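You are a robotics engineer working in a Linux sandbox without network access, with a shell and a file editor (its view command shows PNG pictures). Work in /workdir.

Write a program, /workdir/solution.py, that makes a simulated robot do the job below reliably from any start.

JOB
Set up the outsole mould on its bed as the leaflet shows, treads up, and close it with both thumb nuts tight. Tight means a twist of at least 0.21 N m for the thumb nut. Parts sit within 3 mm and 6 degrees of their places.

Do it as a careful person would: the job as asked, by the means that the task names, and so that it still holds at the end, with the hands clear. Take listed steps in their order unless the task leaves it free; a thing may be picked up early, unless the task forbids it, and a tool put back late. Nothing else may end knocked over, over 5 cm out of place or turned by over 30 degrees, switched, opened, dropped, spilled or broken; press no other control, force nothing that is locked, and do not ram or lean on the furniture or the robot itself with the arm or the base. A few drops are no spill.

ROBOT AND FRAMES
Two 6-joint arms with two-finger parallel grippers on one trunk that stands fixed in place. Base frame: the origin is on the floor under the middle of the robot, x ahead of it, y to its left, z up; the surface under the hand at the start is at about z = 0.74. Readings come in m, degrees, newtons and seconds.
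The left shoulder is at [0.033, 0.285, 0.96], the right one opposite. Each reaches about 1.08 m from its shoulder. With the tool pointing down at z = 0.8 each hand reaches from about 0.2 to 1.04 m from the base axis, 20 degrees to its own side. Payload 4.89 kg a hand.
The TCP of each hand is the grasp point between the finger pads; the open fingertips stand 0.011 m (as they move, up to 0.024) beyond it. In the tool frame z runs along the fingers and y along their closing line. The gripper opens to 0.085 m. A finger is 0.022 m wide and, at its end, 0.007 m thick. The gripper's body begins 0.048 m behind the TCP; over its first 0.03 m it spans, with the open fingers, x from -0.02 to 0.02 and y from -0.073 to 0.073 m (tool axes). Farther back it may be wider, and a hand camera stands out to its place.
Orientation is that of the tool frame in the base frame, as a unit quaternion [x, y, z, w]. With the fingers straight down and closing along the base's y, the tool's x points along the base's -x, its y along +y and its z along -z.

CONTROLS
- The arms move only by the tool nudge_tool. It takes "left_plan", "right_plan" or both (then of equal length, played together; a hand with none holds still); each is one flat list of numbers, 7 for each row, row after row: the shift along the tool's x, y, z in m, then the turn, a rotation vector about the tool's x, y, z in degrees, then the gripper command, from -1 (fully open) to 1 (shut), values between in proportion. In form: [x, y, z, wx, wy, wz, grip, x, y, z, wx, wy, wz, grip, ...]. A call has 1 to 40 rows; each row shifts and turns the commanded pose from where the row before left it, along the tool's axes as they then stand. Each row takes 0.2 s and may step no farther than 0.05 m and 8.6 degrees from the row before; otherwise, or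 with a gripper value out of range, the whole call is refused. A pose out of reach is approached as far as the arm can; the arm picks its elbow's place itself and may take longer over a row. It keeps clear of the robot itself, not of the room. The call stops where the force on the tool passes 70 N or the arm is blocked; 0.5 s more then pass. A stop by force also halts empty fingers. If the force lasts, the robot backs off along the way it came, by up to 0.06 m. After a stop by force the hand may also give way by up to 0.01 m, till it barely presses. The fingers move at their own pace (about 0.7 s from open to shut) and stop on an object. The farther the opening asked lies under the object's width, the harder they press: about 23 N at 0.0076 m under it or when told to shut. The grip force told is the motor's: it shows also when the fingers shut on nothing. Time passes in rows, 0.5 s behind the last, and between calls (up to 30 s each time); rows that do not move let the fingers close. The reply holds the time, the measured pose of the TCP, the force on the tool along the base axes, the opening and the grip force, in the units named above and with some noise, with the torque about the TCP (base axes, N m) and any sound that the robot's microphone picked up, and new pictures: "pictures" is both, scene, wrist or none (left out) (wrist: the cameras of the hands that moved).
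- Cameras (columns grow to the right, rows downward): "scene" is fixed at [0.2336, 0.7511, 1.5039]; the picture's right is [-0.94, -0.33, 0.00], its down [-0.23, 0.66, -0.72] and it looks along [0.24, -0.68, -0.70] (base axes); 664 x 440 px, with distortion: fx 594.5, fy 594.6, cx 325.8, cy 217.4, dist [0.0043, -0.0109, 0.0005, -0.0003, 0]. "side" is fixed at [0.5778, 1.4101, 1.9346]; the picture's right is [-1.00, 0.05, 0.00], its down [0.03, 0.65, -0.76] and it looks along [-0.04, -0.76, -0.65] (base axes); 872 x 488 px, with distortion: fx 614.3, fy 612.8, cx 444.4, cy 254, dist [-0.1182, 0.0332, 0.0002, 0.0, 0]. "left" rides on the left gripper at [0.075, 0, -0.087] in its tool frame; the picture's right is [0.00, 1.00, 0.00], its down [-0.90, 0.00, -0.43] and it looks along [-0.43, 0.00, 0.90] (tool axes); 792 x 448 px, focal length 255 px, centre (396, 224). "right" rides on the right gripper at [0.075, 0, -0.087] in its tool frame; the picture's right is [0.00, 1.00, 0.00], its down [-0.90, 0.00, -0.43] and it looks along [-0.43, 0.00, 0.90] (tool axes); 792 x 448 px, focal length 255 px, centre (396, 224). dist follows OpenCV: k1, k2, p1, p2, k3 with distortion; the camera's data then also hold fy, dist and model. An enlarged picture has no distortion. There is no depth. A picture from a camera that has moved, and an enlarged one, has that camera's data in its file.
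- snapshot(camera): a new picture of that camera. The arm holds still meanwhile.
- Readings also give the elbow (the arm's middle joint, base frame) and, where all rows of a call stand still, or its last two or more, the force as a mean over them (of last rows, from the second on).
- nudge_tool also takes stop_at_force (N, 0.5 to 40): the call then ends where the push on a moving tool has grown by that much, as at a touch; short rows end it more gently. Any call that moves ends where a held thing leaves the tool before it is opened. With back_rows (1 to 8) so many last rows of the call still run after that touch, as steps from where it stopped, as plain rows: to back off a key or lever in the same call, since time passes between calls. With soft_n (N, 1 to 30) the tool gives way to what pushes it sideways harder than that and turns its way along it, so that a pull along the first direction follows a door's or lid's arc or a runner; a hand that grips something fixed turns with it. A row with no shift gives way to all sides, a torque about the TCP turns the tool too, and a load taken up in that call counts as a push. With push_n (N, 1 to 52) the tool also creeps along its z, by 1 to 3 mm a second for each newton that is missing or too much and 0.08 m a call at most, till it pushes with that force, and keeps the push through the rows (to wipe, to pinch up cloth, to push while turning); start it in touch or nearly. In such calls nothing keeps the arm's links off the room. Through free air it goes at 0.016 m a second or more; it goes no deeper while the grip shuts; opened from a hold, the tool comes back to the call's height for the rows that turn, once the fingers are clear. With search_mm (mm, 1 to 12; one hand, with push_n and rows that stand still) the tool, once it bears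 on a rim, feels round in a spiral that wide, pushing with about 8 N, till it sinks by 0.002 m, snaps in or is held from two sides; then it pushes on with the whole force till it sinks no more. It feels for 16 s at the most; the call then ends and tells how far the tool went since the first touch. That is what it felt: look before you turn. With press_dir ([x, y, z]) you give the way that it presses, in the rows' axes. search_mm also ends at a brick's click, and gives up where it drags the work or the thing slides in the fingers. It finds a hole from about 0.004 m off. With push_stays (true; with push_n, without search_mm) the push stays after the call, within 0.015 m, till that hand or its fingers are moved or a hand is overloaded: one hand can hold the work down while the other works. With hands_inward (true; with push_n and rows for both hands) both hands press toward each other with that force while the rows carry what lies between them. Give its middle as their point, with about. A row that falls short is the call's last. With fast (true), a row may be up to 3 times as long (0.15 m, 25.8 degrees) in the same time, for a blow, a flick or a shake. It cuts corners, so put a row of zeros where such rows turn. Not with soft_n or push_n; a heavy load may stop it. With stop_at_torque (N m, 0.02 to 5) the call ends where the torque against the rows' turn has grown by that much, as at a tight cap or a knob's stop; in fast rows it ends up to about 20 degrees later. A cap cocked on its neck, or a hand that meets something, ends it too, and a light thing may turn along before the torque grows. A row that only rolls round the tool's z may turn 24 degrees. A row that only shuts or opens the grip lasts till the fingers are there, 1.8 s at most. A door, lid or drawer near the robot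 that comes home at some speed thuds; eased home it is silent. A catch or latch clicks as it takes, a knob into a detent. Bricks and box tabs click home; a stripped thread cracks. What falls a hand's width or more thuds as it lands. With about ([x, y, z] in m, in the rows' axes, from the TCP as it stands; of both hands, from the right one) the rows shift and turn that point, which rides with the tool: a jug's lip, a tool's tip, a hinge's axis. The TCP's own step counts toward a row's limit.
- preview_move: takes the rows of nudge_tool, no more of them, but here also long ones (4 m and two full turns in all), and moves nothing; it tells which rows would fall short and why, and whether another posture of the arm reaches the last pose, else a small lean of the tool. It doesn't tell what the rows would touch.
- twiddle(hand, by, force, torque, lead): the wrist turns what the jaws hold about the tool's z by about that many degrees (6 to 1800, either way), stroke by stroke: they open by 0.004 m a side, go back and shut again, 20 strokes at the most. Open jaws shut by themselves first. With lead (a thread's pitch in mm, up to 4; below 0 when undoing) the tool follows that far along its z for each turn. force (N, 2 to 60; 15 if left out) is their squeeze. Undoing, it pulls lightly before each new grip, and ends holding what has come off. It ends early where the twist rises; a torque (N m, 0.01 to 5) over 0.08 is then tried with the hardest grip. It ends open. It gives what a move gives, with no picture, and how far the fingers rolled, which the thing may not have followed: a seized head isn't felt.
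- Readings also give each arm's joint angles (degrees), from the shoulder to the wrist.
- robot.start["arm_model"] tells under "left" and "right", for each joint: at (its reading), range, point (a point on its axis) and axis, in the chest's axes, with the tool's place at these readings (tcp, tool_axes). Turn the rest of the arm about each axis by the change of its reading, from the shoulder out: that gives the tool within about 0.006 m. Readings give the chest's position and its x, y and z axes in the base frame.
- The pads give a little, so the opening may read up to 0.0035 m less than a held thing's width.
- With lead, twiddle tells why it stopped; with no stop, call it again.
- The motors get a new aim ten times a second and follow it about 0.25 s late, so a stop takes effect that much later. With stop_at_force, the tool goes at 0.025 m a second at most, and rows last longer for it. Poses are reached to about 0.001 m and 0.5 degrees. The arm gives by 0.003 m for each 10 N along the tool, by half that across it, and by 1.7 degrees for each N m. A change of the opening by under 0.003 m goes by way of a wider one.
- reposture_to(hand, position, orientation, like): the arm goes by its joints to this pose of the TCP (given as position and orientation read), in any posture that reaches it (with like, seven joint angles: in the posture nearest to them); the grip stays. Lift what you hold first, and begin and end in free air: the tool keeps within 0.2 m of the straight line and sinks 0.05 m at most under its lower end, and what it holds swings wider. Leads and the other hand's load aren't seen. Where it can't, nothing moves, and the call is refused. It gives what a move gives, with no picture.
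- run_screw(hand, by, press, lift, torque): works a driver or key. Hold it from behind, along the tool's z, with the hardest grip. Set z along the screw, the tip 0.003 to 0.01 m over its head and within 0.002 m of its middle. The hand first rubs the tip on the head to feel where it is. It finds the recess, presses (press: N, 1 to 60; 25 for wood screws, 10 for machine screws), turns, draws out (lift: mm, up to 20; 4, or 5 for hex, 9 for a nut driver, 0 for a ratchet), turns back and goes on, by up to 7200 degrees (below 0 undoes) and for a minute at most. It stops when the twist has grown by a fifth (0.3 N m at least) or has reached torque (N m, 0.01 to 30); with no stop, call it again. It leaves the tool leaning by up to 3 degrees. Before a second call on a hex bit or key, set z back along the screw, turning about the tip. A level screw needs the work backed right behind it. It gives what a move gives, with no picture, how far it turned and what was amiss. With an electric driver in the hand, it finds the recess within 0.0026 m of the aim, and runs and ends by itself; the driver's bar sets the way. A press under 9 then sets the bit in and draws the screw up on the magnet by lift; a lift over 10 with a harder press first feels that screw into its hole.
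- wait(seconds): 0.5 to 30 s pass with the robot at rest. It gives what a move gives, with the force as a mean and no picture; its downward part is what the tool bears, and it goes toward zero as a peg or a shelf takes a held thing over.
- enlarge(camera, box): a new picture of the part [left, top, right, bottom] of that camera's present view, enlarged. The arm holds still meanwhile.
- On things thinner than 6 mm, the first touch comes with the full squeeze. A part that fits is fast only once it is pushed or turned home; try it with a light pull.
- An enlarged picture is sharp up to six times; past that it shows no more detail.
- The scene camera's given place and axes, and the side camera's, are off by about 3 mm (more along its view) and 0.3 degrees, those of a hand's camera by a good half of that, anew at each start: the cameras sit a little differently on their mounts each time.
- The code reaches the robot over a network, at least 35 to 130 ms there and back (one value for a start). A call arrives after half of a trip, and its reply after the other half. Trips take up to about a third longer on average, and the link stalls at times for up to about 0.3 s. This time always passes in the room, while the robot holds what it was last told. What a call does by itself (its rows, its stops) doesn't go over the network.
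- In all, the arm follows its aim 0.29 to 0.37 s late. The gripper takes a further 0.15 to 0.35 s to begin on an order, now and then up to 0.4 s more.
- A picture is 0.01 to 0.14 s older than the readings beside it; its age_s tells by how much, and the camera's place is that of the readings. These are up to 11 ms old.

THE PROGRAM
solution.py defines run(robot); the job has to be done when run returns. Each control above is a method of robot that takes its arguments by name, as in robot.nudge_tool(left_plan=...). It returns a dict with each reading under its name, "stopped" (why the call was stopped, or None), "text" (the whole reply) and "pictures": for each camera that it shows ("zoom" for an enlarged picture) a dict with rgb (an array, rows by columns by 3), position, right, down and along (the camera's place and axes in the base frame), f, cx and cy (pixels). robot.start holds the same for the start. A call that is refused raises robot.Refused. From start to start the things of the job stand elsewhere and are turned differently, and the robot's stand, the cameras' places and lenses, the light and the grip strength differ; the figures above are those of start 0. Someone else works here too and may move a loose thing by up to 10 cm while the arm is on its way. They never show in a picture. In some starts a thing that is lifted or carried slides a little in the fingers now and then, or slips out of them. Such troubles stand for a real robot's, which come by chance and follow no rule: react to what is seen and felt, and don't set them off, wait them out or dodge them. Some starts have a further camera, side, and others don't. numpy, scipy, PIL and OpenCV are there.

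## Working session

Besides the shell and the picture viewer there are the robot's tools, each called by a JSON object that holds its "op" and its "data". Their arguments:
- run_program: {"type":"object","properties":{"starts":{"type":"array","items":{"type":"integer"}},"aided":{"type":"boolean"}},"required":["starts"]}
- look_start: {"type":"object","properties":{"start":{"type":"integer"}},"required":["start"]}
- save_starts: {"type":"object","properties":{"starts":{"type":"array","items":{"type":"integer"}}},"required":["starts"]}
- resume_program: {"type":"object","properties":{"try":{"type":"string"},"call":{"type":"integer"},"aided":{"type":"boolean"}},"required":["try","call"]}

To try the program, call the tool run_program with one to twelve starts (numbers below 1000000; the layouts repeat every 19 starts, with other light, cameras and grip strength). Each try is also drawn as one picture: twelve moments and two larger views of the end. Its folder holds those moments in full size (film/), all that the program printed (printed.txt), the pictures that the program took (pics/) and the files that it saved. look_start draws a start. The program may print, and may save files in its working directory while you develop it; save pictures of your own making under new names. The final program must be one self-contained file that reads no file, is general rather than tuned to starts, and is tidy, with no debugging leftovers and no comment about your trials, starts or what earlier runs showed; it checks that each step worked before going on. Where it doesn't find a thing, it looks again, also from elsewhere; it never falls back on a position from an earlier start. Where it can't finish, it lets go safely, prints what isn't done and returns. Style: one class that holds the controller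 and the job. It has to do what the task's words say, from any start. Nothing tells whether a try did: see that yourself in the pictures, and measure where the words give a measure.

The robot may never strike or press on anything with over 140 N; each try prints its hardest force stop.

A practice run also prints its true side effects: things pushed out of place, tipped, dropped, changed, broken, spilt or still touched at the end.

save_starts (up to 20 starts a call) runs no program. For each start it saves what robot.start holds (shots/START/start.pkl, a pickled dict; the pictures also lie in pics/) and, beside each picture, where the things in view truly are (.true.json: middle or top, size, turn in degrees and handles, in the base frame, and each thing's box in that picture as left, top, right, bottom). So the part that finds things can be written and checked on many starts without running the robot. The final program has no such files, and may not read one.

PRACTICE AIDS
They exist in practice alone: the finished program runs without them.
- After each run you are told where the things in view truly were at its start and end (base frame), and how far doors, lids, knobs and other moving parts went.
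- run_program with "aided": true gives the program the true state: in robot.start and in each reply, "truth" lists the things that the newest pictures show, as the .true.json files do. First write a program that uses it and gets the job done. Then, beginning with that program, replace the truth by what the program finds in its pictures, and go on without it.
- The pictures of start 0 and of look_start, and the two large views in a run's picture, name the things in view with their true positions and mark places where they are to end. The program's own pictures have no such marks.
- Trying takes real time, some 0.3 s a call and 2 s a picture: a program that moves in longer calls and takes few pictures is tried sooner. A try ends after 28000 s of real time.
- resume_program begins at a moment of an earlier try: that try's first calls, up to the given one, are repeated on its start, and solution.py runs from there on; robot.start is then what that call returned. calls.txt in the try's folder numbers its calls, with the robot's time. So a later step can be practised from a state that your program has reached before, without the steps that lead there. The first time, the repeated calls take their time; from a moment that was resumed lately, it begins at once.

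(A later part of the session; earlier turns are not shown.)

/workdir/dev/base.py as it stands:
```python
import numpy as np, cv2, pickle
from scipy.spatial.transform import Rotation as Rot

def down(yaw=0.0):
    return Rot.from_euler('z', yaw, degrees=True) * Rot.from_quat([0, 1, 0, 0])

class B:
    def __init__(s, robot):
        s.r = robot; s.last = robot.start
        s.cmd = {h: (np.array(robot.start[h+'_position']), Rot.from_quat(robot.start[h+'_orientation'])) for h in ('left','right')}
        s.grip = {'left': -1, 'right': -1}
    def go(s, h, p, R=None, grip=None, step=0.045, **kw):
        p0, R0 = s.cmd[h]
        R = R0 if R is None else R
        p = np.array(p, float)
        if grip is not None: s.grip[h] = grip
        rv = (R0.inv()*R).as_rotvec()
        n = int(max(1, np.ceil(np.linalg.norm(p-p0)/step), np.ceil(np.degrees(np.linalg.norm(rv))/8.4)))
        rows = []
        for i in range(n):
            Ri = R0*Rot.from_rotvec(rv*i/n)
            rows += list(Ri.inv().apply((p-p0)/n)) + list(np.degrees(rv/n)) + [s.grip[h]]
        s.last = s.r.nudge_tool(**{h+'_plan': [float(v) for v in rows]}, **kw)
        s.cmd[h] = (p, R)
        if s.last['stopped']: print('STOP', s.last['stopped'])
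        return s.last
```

{"op": "run_program", "data": {"starts": [0], "aided": true}}

```text
start 0: the program ran to its end; ended at 6 s after 10 calls; force stops 0; side effects: none; picture: runs/002_start0/film.png
truly, at the start (base frame, m): heel tread insert middle [0.383, -0.089, 0.748], turned -128.0 degrees; arch tread insert middle [0.529, -0.299, 0.748], turned -95.0 degrees; toe tread insert middle [0.374, -0.45, 0.748], turned -14.0 degrees; size button middle [0.719, -0.097, 0.75], turned 171.0 degrees; guide pin middle [0.484, -0.039, 0.763], turned 42.0 degrees; guide pin middle [0.665, -0.321, 0.763], turned 28.0 degrees; guide pin middle [0.68, -0.379, 0.763], turned 44.0 degrees; guide pin middle [0.734, -0.25, 0.763], turned -146.0 degrees; side ring middle [0.352, 0.132, 0.75], turned 139.0 degrees; side ring middle [0.59, 0.26, 0.75], turned -120.0 degrees; mould lid middle [0.789, 0.319, 0.757], turned 103.0 degrees; sprue bush middle [0.418, -0.199, 0.749], turned 7.0 degrees; thumb nut middle [0.682, -0.191, 0.748], turned -12.0 degrees; thumb nut middle [0.448, -0.265, 0.748], turned 47.0 degrees; trial outsole middle [0.866, -0.389, 0.744], turned -4.0 degrees; leaflet middle [0.879, -0.07, 0.873], turned -90.0 degrees
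truly, at the end (base frame, m): heel tread insert middle [0.383, -0.089, 0.748], turned -128.0 degrees; arch tread insert middle [0.529, -0.299, 0.748], turned -95.0 degrees; toe tread insert middle [0.374, -0.45, 0.748], turned -14.0 degrees; size button middle [0.719, -0.097, 0.75], turned 171.0 degrees; guide pin middle [0.484, -0.039, 0.763], turned 42.0 degrees; guide pin middle [0.665, -0.321, 0.763], turned 28.0 degrees; guide pin middle [0.68, -0.379, 0.763], turned 44.0 degrees; guide pin middle [0.734, -0.25, 0.763], turned -146.0 degrees; side ring middle [0.352, 0.132, 0.75], turned 139.0 degrees; side ring middle [0.59, 0.26, 0.75], turned -120.0 degrees; mould lid middle [0.789, 0.319, 0.757], turned 103.0 degrees; sprue bush middle [0.418, -0.199, 0.749], turned 7.0 degrees; thumb nut middle [0.682, -0.191, 0.748], turned -12.0 degrees; thumb nut middle [0.448, -0.265, 0.748], turned 47.0 degrees; leaflet middle [0.879, -0.07, 0.873], turned -90.0 degrees; heel pod middle [0.495, 0.58, 0.747], turned -90.0 degrees
time_s: 3.9
left_position: [0.5004, 0.4496, 1.0997]
left_orientation: [0.0, 1.0, 0.0, 0.0]
left_contact_force: [0.5, -0.1, -0.1]
left_torque: [0.05, 0.04, -0.03]
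left_width: 0.0851
left_gripper_force: 0.0
left_joint angles: [-21.5, -9.4, 0.0, 104.9, 95.5, 90.0, -21.5]
left_elbow: [-0.0022, 0.3886, 1.381]
right_position: [0.6598, -0.0712, 1.0]
right_orientation: [-0.001, 0.976, -0.001, 0.216]
right_contact_force: [1.2, 0.6, -0.1]
right_torque: [-0.01, -0.02, 0.01]
right_width: 0.0854
right_gripper_force: 0.1
right_joint angles: [22.3, 20.9, 0.0, 96.0, 140.2, 99.3, 20.2]
right_elbow: [0.1952, -0.3533, 1.3608]
right joints allow a turn about the tool's z of: [150.0, -190.0]
chest position: [0.0, 0.0, 0.9599]
chest axes: [[1.0, 0.0001, 0.0], [-0.0001, 1.0, 0.0], [0.0, 0.0, 1.0]]
1.49 times; it has an f, cx and cy of its own (448, 792, 3) {'position': array([ 0.5546, -0.0709,  1.0474]), 'right': array([-0.0043,  1.    , -0.0011]), 'down': array([0.6354, 0.0036, 0.7722]), 'along': array([ 0.7721,  0.0026, -0.6355]), 'f': 380.8, 'cx': 397.5, 'cy': 334.5, 'age_s': 0.027}
3.90 times; it has an f, cx and cy of its own (448, 792, 3) {'position': array([ 0.5546, -0.071 ,  1.0474]), 'right': array([-4.7e-03,  1.0e+00, -6.0e-04]), 'down': array([0.6353, 0.0034, 0.7723]), 'along': array([ 0.7722,  0.0033, -0.6353]), 'f': 993.4, 'cx': 770.0, 'cy': 872.6, 'age_s': 0.021}
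3.90 times; it has an f, cx and cy of its own (448, 792, 3) {'position': array([ 0.5546, -0.0712,  1.0476]), 'right': array([-4.7e-03,  1.0e+00,  3.0e-04]), 'down': array([0.6353, 0.0027, 0.7723]), 'along': array([ 0.7723,  0.0038, -0.6353]), 'f': 993.4, 'cx': -9.1, 'cy': 872.6, 'age_s': 0.024}
3.90 times; it has an f, cx and cy of its own (448, 792, 3) {'position': array([ 0.5546, -0.0713,  1.0476]), 'right': array([-4.9e-03,  1.0e+00,  7.0e-04]), 'down': array([0.6352, 0.0025, 0.7723]), 'along': array([ 0.7723,  0.0042, -0.6352]), 'f': 993.4, 'cx': 770.0, 'cy': 483.1, 'age_s': 0.028}
3.90 times; it has an f, cx and cy of its own (448, 792, 3) {'position': array([ 0.5546, -0.0713,  1.0476]), 'right': array([-5.e-03,  1.e+00,  9.e-04]), 'down': array([0.6352, 0.0024, 0.7723]), 'along': array([ 0.7723,  0.0044, -0.6352]), 'f': 993.4, 'cx': -9.1, 'cy': 483.1, 'age_s': 0.031}
```

```bash
cd /workdir; ls runs/002_start0 runs/002_start0/pics; cat runs/002_start0/calls.txt | cut -c1-200
```

```text
runs/002_start0:
calls.txt
film
film.png
pics
printed.txt
solution.py

runs/002_start0/pics:
000_left.json
000_left.png
000_right.json
000_right.png
000_scene.json
000_scene.png
000_side.json
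000_side.png
002_right.json
002_right.png
002_scene.json
002_scene.png
003_zoom.json
003_zoom.png
004_zoom.json
004_zoom.png
005_zoom.json
005_zoom.png
006_zoom.json
006_zoom.png
007_zoom.json
007_zoom.png
008_right.json
008_right.png
008_scene.json
008_scene.png
009_zoom.json
009_zoom.png
010_zoom.json
010_zoom.png
1 2.1 s nudge_tool
2 3.9 s nudge_tool
3 4.0 s enlarge
4 4.0 s enlarge
5 4.1 s enlarge
6 4.2 s enlarge
7 4.3 s enlarge
8 5.5 s nudge_tool
9 5.6 s enlarge
10 5.7 s enlarge
```

View /workdir/runs/002_start0/pics/002_right.png

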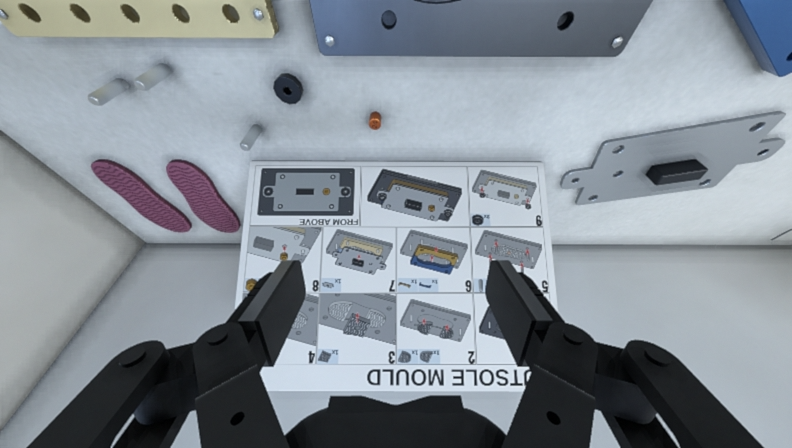

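View /workdir/runs/002_start0/pics/003_zoom.png

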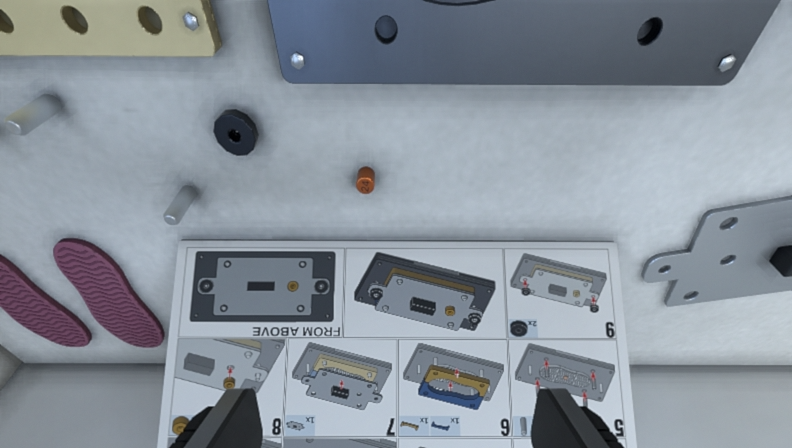

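```bash
cd /workdir; cat dev/base.py > solution.py; cat >> solution.py <<'EOF'

def proj(p, P):
    d = np.array(P)-p['position']
    z = d@p['along']
    return np.array([p['cx']+p['f']*(d@p['right'])/z, p['cy']+p['f']*(d@p['down'])/z])

def run(robot):
    b = B(robot)
    b.go('left', [0.5, 0.45, 1.1])
    R = Rot.from_euler('y', -55, degrees=True) * down()
    r = b.go('right', [0.74, -0.07, 1.05], R)
    r = robot.wait(seconds=1)
    r = robot.snapshot(camera='right')
    p = r['pictures']['right']
    for row in range(3):
        for col in range(4):
            t = [0.72,0.44,0.15][row]
            P = [0.7825+0.193*t, -0.07+0.21-0.42*(col+.5)/4, 0.74+0.265*t]
            u,v = proj(p,P)
            print(u,v)
            robot.enlarge(camera='right', box=[int(u-80),int(max(0,v-45)),int(u+80),int(max(0,v-45)+90)])
EOF
```

```text
(no output)
```

{"op": "run_program", "data": {"starts": [0], "aided": true}}

```text
start 0: the program ran to its end; ended at 7 s after 16 calls; force stops 0; side effects: none; picture: runs/003_start0/film.png
truly, at the start (base frame, m): heel tread insert middle [0.383, -0.089, 0.748], turned -128.0 degrees; arch tread insert middle [0.529, -0.299, 0.748], turned -95.0 degrees; toe tread insert middle [0.374, -0.45, 0.748], turned -14.0 degrees; size button middle [0.719, -0.097, 0.75], turned 171.0 degrees; guide pin middle [0.484, -0.039, 0.763], turned 42.0 degrees; guide pin middle [0.665, -0.321, 0.763], turned 28.0 degrees; guide pin middle [0.68, -0.379, 0.763], turned 44.0 degrees; guide pin middle [0.734, -0.25, 0.763], turned -146.0 degrees; side ring middle [0.352, 0.132, 0.75], turned 139.0 degrees; side ring middle [0.59, 0.26, 0.75], turned -120.0 degrees; mould lid middle [0.789, 0.319, 0.757], turned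 103.0 degrees; sprue bush middle [0.418, -0.199, 0.749], turned 7.0 degrees; thumb nut middle [0.682, -0.191, 0.748], turned -12.0 degrees; thumb nut middle [0.448, -0.265, 0.748], turned 47.0 degrees; trial outsole middle [0.866, -0.389, 0.744], turned -4.0 degrees; leaflet middle [0.879, -0.07, 0.873], turned -90.0 degrees
truly, at the end (base frame, m): heel tread insert middle [0.383, -0.089, 0.748], turned -128.0 degrees; arch tread insert middle [0.529, -0.299, 0.748], turned -95.0 degrees; toe tread insert middle [0.374, -0.45, 0.748], turned -14.0 degrees; size button middle [0.719, -0.097, 0.75], turned 171.0 degrees; guide pin middle [0.484, -0.039, 0.763], turned 42.0 degrees; guide pin middle [0.665, -0.321, 0.763], turned 28.0 degrees; guide pin middle [0.68, -0.379, 0.763], turned 44.0 degrees; guide pin middle [0.734, -0.25, 0.763], turned -146.0 degrees; side ring middle [0.352, 0.132, 0.75], turned 139.0 degrees; side ring middle [0.59, 0.26, 0.75], turned -120.0 degrees; mould lid middle [0.789, 0.319, 0.757], turned 103.0 degrees; sprue bush middle [0.418, -0.199, 0.749], turned 7.0 degrees; thumb nut middle [0.682, -0.191, 0.748], turned -12.0 degrees; thumb nut middle [0.448, -0.265, 0.748], turned 47.0 degrees; leaflet middle [0.879, -0.07, 0.873], turned -90.0 degrees; heel pod middle [0.495, 0.58, 0.747], turned -90.0 degrees
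525.7789755745226 176.91263029350802
439.37021878067054 177.036981232333
353.0375069220144 177.16122273480644
266.78073965649037 177.2853549453307
545.3612919477531 91.86050453646146
445.8130889261871 92.04688134241425
346.36579940445546 92.23306921541592
247.01927001401185 92.41906844260711
573.0926635280089 -28.585517175432926
454.93564299959223 -28.29184416944898
336.92075681331255 -27.998524430831793
219.0477486573456 -27.705557322532
```

```bash
cd /workdir; python3 -c "
from PIL import Image
import glob
fs=sorted(glob.glob('runs/003_start0/pics/*zoom.png'))
for r in range(3):
    M=Image.new('RGB',(792*2,448*2))
    for k in range(4): M.paste(Image.open(fs[r*4+k]).rotate(180),((k%2)*792,(k//2)*448))
    M.save(f'/tmp/leaf{r}.png')
"
```

```text
(no output)
```

View /tmp/leaf0.png

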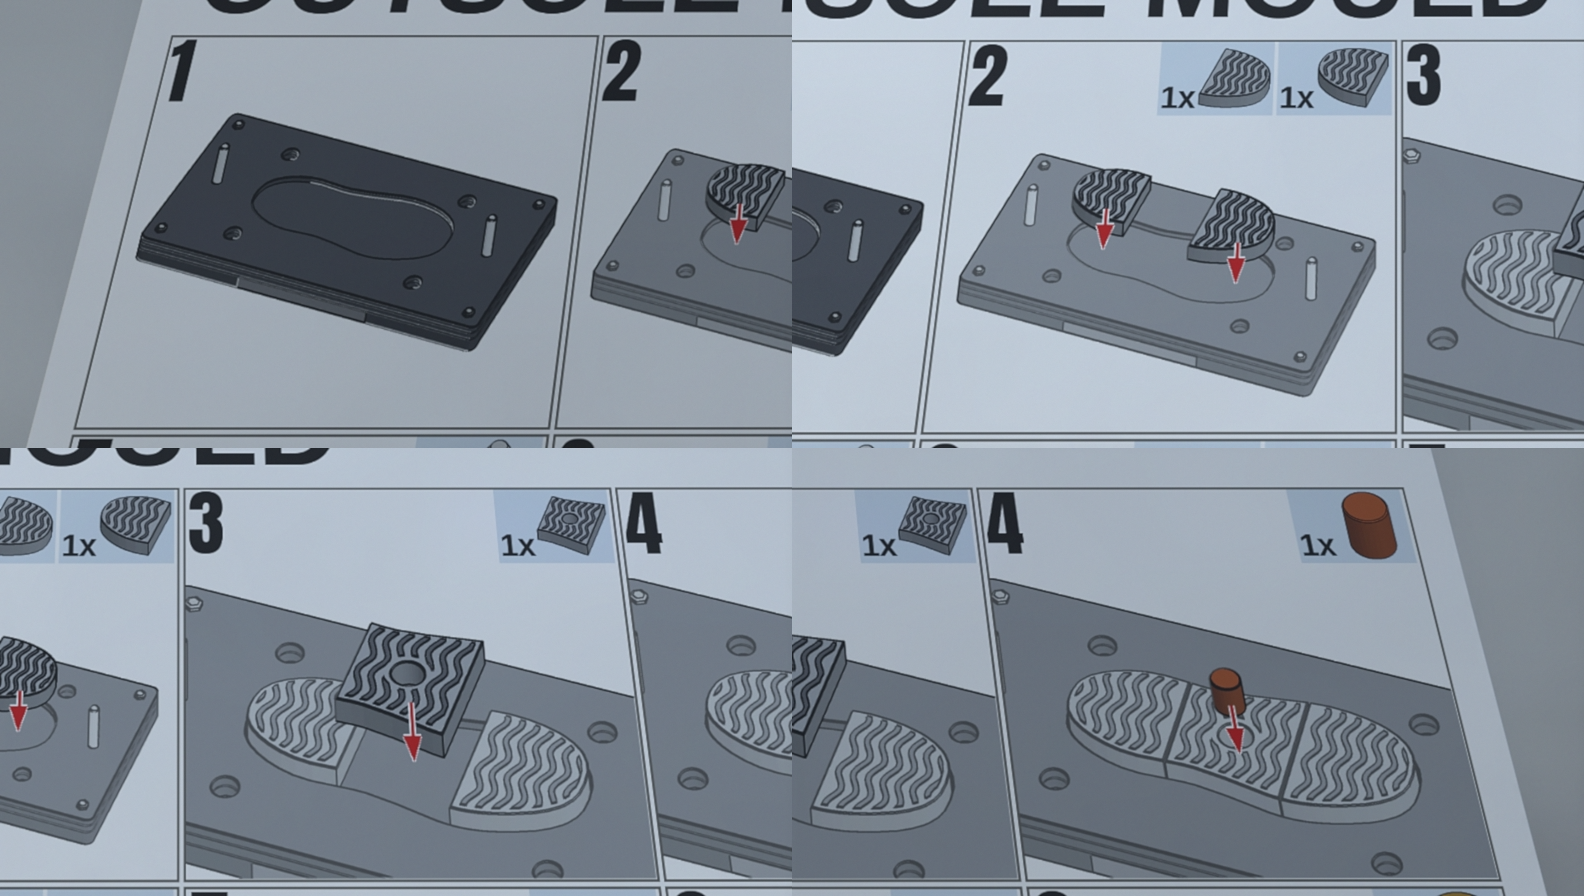

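View /tmp/leaf1.png

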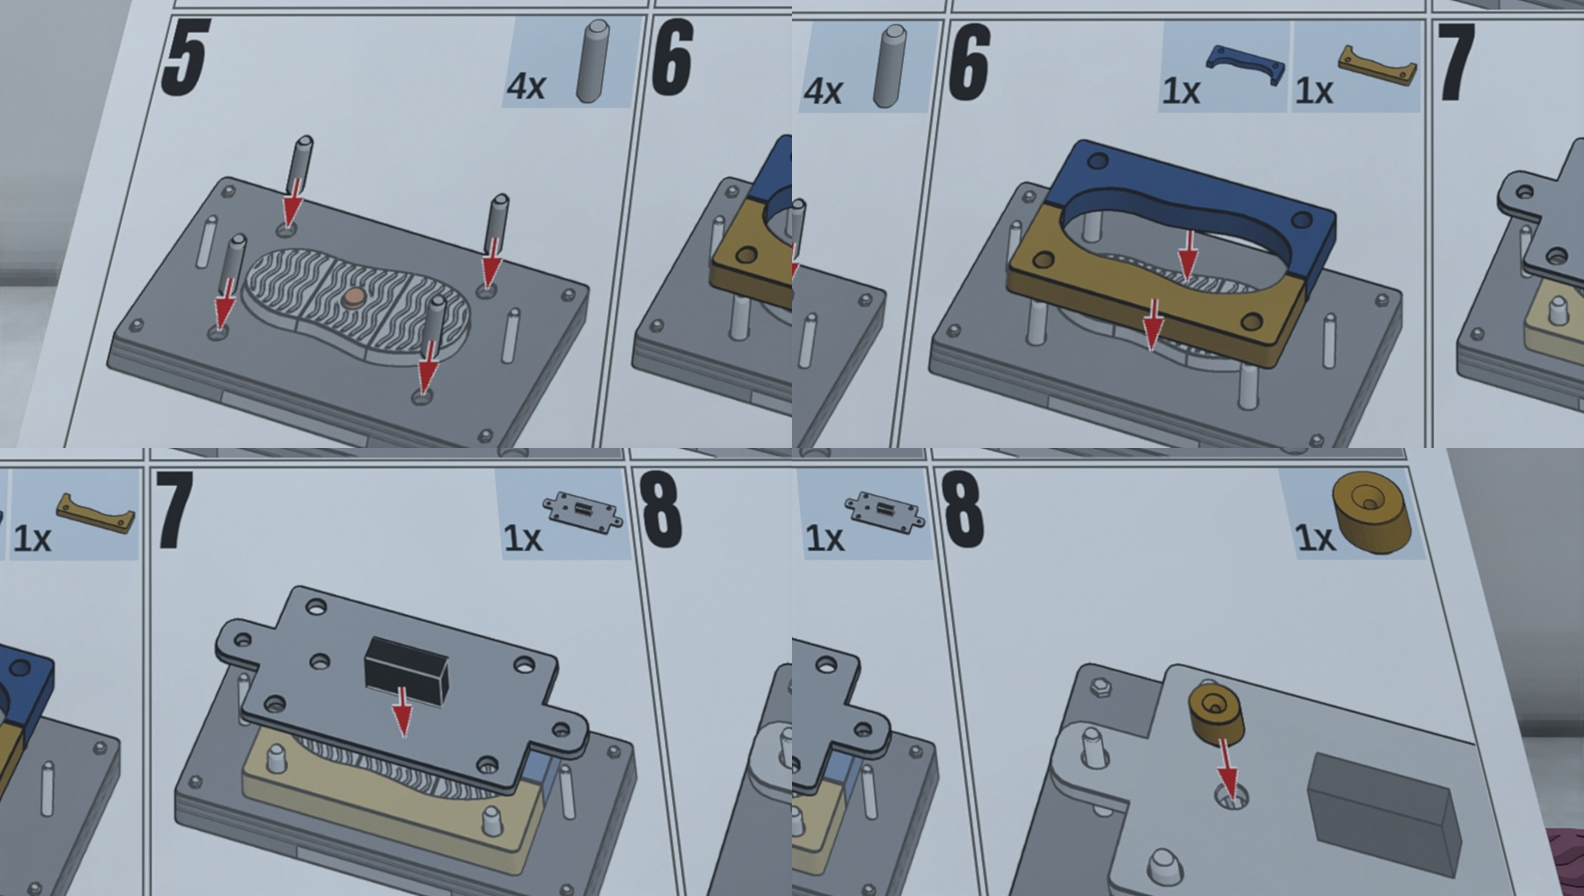

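```bash
cd /workdir; cat dev/base.py > solution.py; cat >> solution.py <<'EOF'

def proj(p, P):
    d = np.array(P)-p['position']
    z = d@p['along']
    return np.array([p['cx']+p['f']*(d@p['right'])/z, p['cy']+p['f']*(d@p['down'])/z])

CAM = np.array([0.075,0,-0.087])
LOG = []
def look(b, h, P, dist, tilt, size, name, yaw=0, elev=None):
    """camera axis tilt from vertical; target 15 deg above the axis"""
    R = Rot.from_euler('z', yaw, degrees=True)*Rot.from_euler('y', 25.5-tilt, degrees=True) * down()
    e = np.radians(tilt if elev is None else elev)
    d = Rot.from_euler('z', yaw, degrees=True).apply([np.sin(e),0,-np.cos(e)])
    c = np.array(P)-d*dist
    b.go(h, c-R.apply(CAM), R)
    b.r.wait(seconds=0.7)
    r = b.r.snapshot(camera=h)
    p = r['pictures'][h]
    u,v = proj(p,P)
    w = max(66, 255*size/dist/2)
    z = b.r.enlarge(camera=h, box=[int(u-w),int(v-w*448/792),int(u+w),int(v+w*448/792)])
    LOG.append((name, z['pictures']['zoom'], p, {k:v for k,v in b.last.items() if k!='pictures'}))

def run(robot):
    b = B(robot)
    b.go('left', [0.5, 0.45, 1.1])
    look(b,'right',[0.82,-0.07+0.14,0.785],0.3,54,0.2,'leaf9',elev=50)
    look(b,'right',[0.82,-0.07,0.785],0.3,54,0.2,'leafA',elev=50)
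    look(b,'right',[0.82,-0.07-0.14,0.785],0.3,54,0.2,'leafB',elev=50)
    for name,P in dict(heel=[0.383,-0.089,0.756],arch=[0.529,-0.299,0.756],toe=[0.374,-0.45,0.756],bush=[0.418,-0.199,0.755],nut=[0.448,-0.265,0.752],pin=[0.484,-0.039,0.77]).items():
        look(b,'right',P,0.22,15,0.14 if name in('heel','arch','toe') else 0.05,name,elev=0)
    look(b,'right',[0.719,-0.097,0.755],0.22,15,0.05,'button',elev=0)
    look(b,'right',[0.575,0.0,0.76],0.3,15,0.36,'bed',elev=0)
    look(b,'right',[0.575,-0.07,0.76],0.24,15,0.22,'bedR',elev=0)
    look(b,'right',[0.575,0.07,0.76],0.24,15,0.22,'bedL',elev=0)
    look(b,'right',[0.575,-0.3,0.76],0.24,15,0.25,'rack',elev=0)
    for name,P in dict(button=[0.719,-0.097,0.75],nut=[0.682,-0.191,0.748],pin=[0.734,-0.25,0.763],arch=[0.529,-0.299,0.75],bush=[0.418,-0.199,0.75]).items():
        look(b,'right',P,0.22,60,0.05,name+'_s',elev=55)
    look(b,'right',[0.575,-0.09,0.77],0.26,60,0.17,'bed_sR',elev=55)
    look(b,'right',[0.575,0.09,0.77],0.26,60,0.17,'bed_sL',elev=55)
    b.go('right',[0.5,-0.45,1.05],down())
    look(b,'left',[0.59,0.26,0.76],0.26,15,0.26,'blue',elev=0,yaw=-30)
    look(b,'left',[0.352,0.132,0.76],0.26,15,0.26,'yellow',elev=0,yaw=49)
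    look(b,'left',[0.789,0.319,0.747],0.28,15,0.32,'lid',elev=0,yaw=13)
    look(b,'left',[0.789,0.319,0.747],0.28,60,0.32,'lid_s',elev=55,yaw=13)
    look(b,'left',[0.59,0.26,0.75],0.26,60,0.26,'blue_s',elev=55,yaw=-30)
    pickle.dump(LOG,open('close.pkl','wb'))
EOF
```

```text
(no output)
```

{"op": "run_program", "data": {"starts": [0]}}

```text
start 0: the program ran to its end; ended at 91 s after 106 calls; force stops 0; side effects: pressed on window with the arm or base; picture: runs/004_start0/film.png
truly, at the start (base frame, m): heel tread insert middle [0.383, -0.089, 0.748], turned -128.0 degrees; arch tread insert middle [0.529, -0.299, 0.748], turned -95.0 degrees; toe tread insert middle [0.374, -0.45, 0.748], turned -14.0 degrees; size button middle [0.719, -0.097, 0.75], turned 171.0 degrees; guide pin middle [0.484, -0.039, 0.763], turned 42.0 degrees; guide pin middle [0.665, -0.321, 0.763], turned 28.0 degrees; guide pin middle [0.68, -0.379, 0.763], turned 44.0 degrees; guide pin middle [0.734, -0.25, 0.763], turned -146.0 degrees; side ring middle [0.352, 0.132, 0.75], turned 139.0 degrees; side ring middle [0.59, 0.26, 0.75], turned -120.0 degrees; mould lid middle [0.789, 0.319, 0.757], turned 103.0 degrees; sprue bush middle [0.418, -0.199, 0.749], turned 7.0 degrees; thumb nut middle [0.682, -0.191, 0.748], turned -12.0 degrees; thumb nut middle [0.448, -0.265, 0.748], turned 47.0 degrees; trial outsole middle [0.866, -0.389, 0.744], turned -4.0 degrees; leaflet middle [0.879, -0.07, 0.873], turned -90.0 degrees
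truly, at the end (base frame, m): heel tread insert middle [0.383, -0.089, 0.748], turned -128.0 degrees; arch tread insert middle [0.529, -0.299, 0.748], turned -95.0 degrees; toe tread insert middle [0.374, -0.45, 0.748], turned -14.0 degrees; size button middle [0.719, -0.097, 0.75], turned 171.0 degrees; guide pin middle [0.484, -0.039, 0.763], turned 42.0 degrees; guide pin middle [0.665, -0.321, 0.763], turned 28.0 degrees; guide pin middle [0.68, -0.379, 0.763], turned 44.0 degrees; guide pin middle [0.734, -0.25, 0.763], turned -146.0 degrees; side ring middle [0.352, 0.132, 0.75], turned 139.0 degrees; side ring middle [0.59, 0.26, 0.75], turned -120.0 degrees; mould lid middle [0.789, 0.319, 0.757], turned 103.0 degrees; sprue bush middle [0.418, -0.199, 0.749], turned 7.0 degrees; thumb nut middle [0.682, -0.191, 0.748], turned -12.0 degrees; thumb nut middle [0.448, -0.265, 0.748], turned 47.0 degrees; light module middle [0.565, 0.565, 0.747], turned -82.0 degrees; heel pod middle [0.495, 0.58, 0.747], turned -90.0 degrees
STOP stopped in row 13 (right hand): the arm was blocked (forearm on something outside); the commanded pose is now the measured one
```

```bash
cd /workdir; ls runs/004_start0; python3 -c "
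import pickle,numpy as np
from PIL import Image, ImageDraw
L=pickle.load(open('runs/004_start0/close.pkl','rb'))
for n,z,p,r in L: print(n, r['stopped'], r['right_position'], r['right_joint angles'], r['right_elbow'])
D={n:z for n,z,p,r in L}
def mont(names,out,cols=2):
    M=Image.new('RGB',(792*cols,448*((len(names)+cols-1)//cols)))
    for k,n in enumerate(names):
        im=Image.fromarray(D[n]['rgb']).rotate(180); ImageDraw.Draw(im).text((5,5),n,fill=(255,0,0)); M.paste(im,((k%cols)*792,(k//cols)*448))
    M.save(out)
mont(['leaf9','leafA','leafB','bed'],'/tmp/a.png')
mont(['heel','arch','toe','bush','nut','pin'],'/tmp/b.png')
mont(['button','rack','bedL','bedR','bed_sL','bed_sR'],'/tmp/c.png')
mont(['button_s','nut_s','pin_s','arch_s','bush_s','blue_s'],'/tmp/d.png')
mont(['blue','yellow','lid','lid_s'],'/tmp/e.png')
"
```

```text
calls.txt
close.pkl
film
film.png
pics
printed.txt
solution.py
leaf9 None [0.6976, 0.0701, 0.938] [32.5, 38.8, 0.0, 78.7, 141.7, 105.2, 29.5] [0.2826, -0.2713, 1.291]
leafA None [0.6977, -0.07, 0.9369] [21.5, 28.9, 0.0, 96.6, 152.5, 100.1, 19.2] [0.2499, -0.335, 1.3363]
leafB None [0.6974, -0.2097, 0.9376] [8.1, 21.8, 0.0, 108.2, 158.4, 93.9, 7.2] [0.2152, -0.3929, 1.3558]
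heel None [0.44, -0.0884, 0.8763] [23.7, 15.2, 0.0, 112.4, 118.2, 86.1, 23.4] [0.1607, -0.3714, 1.3718]
arch None [0.5869, -0.2987, 0.878] [-1.3, 20.4, 0.0, 104.4, 114.4, 90.3, -1.3] [0.2095, -0.4169, 1.3577]
toe None [0.4312, -0.4492, 0.8761] [-22.9, -0.5, 0.0, 131.0, 121.0, 93.9, -22.5] [0.0576, -0.4105, 1.384]
bush None [0.4756, -0.1977, 0.8751] [10.8, 12.0, 0.0, 116.6, 118.2, 88.5, 10.7] [0.142, -0.3938, 1.3762]
nut None [0.5047, -0.2645, 0.873] [2.5, 12.5, 0.0, 116.4, 118.3, 89.5, 2.5] [0.1506, -0.4081, 1.3782]
pin None [0.5413, -0.0372, 0.8907] [24.3, 27.5, 0.0, 91.7, 109.5, 86.0, 24.0] [0.2339, -0.3312, 1.3362]
button None [0.7765, -0.0969, 0.8761] [13.7, 52.2, 0.0, 50.9, 92.8, 87.6, 13.5] [0.3822, -0.3322, 1.2215]
bed None [0.6314, -0.001, 0.9609] [24.0, 36.3, 0.0, 66.5, 93.3, 86.0, 23.7] [0.284, -0.3108, 1.3043]
bedR None [0.6322, -0.0694, 0.902] [18.8, 34.0, 0.0, 79.3, 103.4, 86.7, 18.5] [0.2836, -0.3384, 1.3115]
bedL None [0.6322, 0.0703, 0.9002] [28.8, 45.1, 0.0, 60.6, 96.3, 85.3, 28.4] [0.3186, -0.2685, 1.2613]
rack None [0.6312, -0.2999, 0.9007] [-1.3, 23.9, 0.0, 95.5, 109.0, 90.2, -1.3] [0.2306, -0.4175, 1.3468]
button_s None [0.6489, -0.0974, 0.8465] [21.6, 33.2, 0.0, 112.3, 178.0, 102.1, 18.2] [0.2734, -0.3282, 1.3187]
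nut_s None [0.613, -0.1915, 0.8463] [12.3, 27.0, 0.0, 125.8, 186.8, 96.9, 10.3] [0.2462, -0.3706, 1.3408]
pin_s None [0.6651, -0.2505, 0.861] [4.3, 27.0, 0.0, 121.6, 182.9, 92.4, 3.7] [0.2495, -0.4016, 1.3401]
arch_s None [0.4602, -0.2994, 0.8478] [-3.0, 12.8, 0.0, 155.5, 203.0, 88.3, -2.3] [0.155, -0.4177, 1.3743]
bush_s None [0.4009, -0.2473, 0.8471] [10.3, 11.2, 0.0, 159.1, 204.4, 96.0, 8.7] [0.1399, -0.3995, 1.3793]
bed_sR None [0.525, -0.1367, 0.8904] [22.9, 16.2, 0.0, 131.4, 179.6, 102.9, 19.4] [0.1667, -0.3697, 1.3696]
bed_sL None [0.5251, 0.0433, 0.8903] [41.1, 28.1, 0.0, 109.8, 165.2, 112.0, 35.9] [0.2063, -0.2834, 1.3344]
blue None [0.5441, -0.4349, 1.0258] [-18.6, -2.3, 0.0, 110.2, 109.8, 88.4, -19.4] [0.0476, -0.41, 1.3851]
yellow None [0.5444, -0.4351, 1.0256] [-18.7, -2.3, 0.0, 110.2, 109.8, 88.4, -19.5] [0.0476, -0.41, 1.3851]
lid None [0.5444, -0.4351, 1.0256] [-18.6, -2.3, 0.0, 110.2, 109.8, 88.4, -19.5] [0.0476, -0.41, 1.3851]
lid_s None [0.5443, -0.4351, 1.0257] [-18.6, -2.3, 0.0, 110.2, 109.8, 88.4, -19.5] [0.0476, -0.41, 1.3851]
blue_s None [0.5444, -0.4352, 1.0256] [-18.7, -2.3, 0.0, 110.2, 109.8, 88.4, -19.5] [0.0476, -0.41, 1.3851]
```

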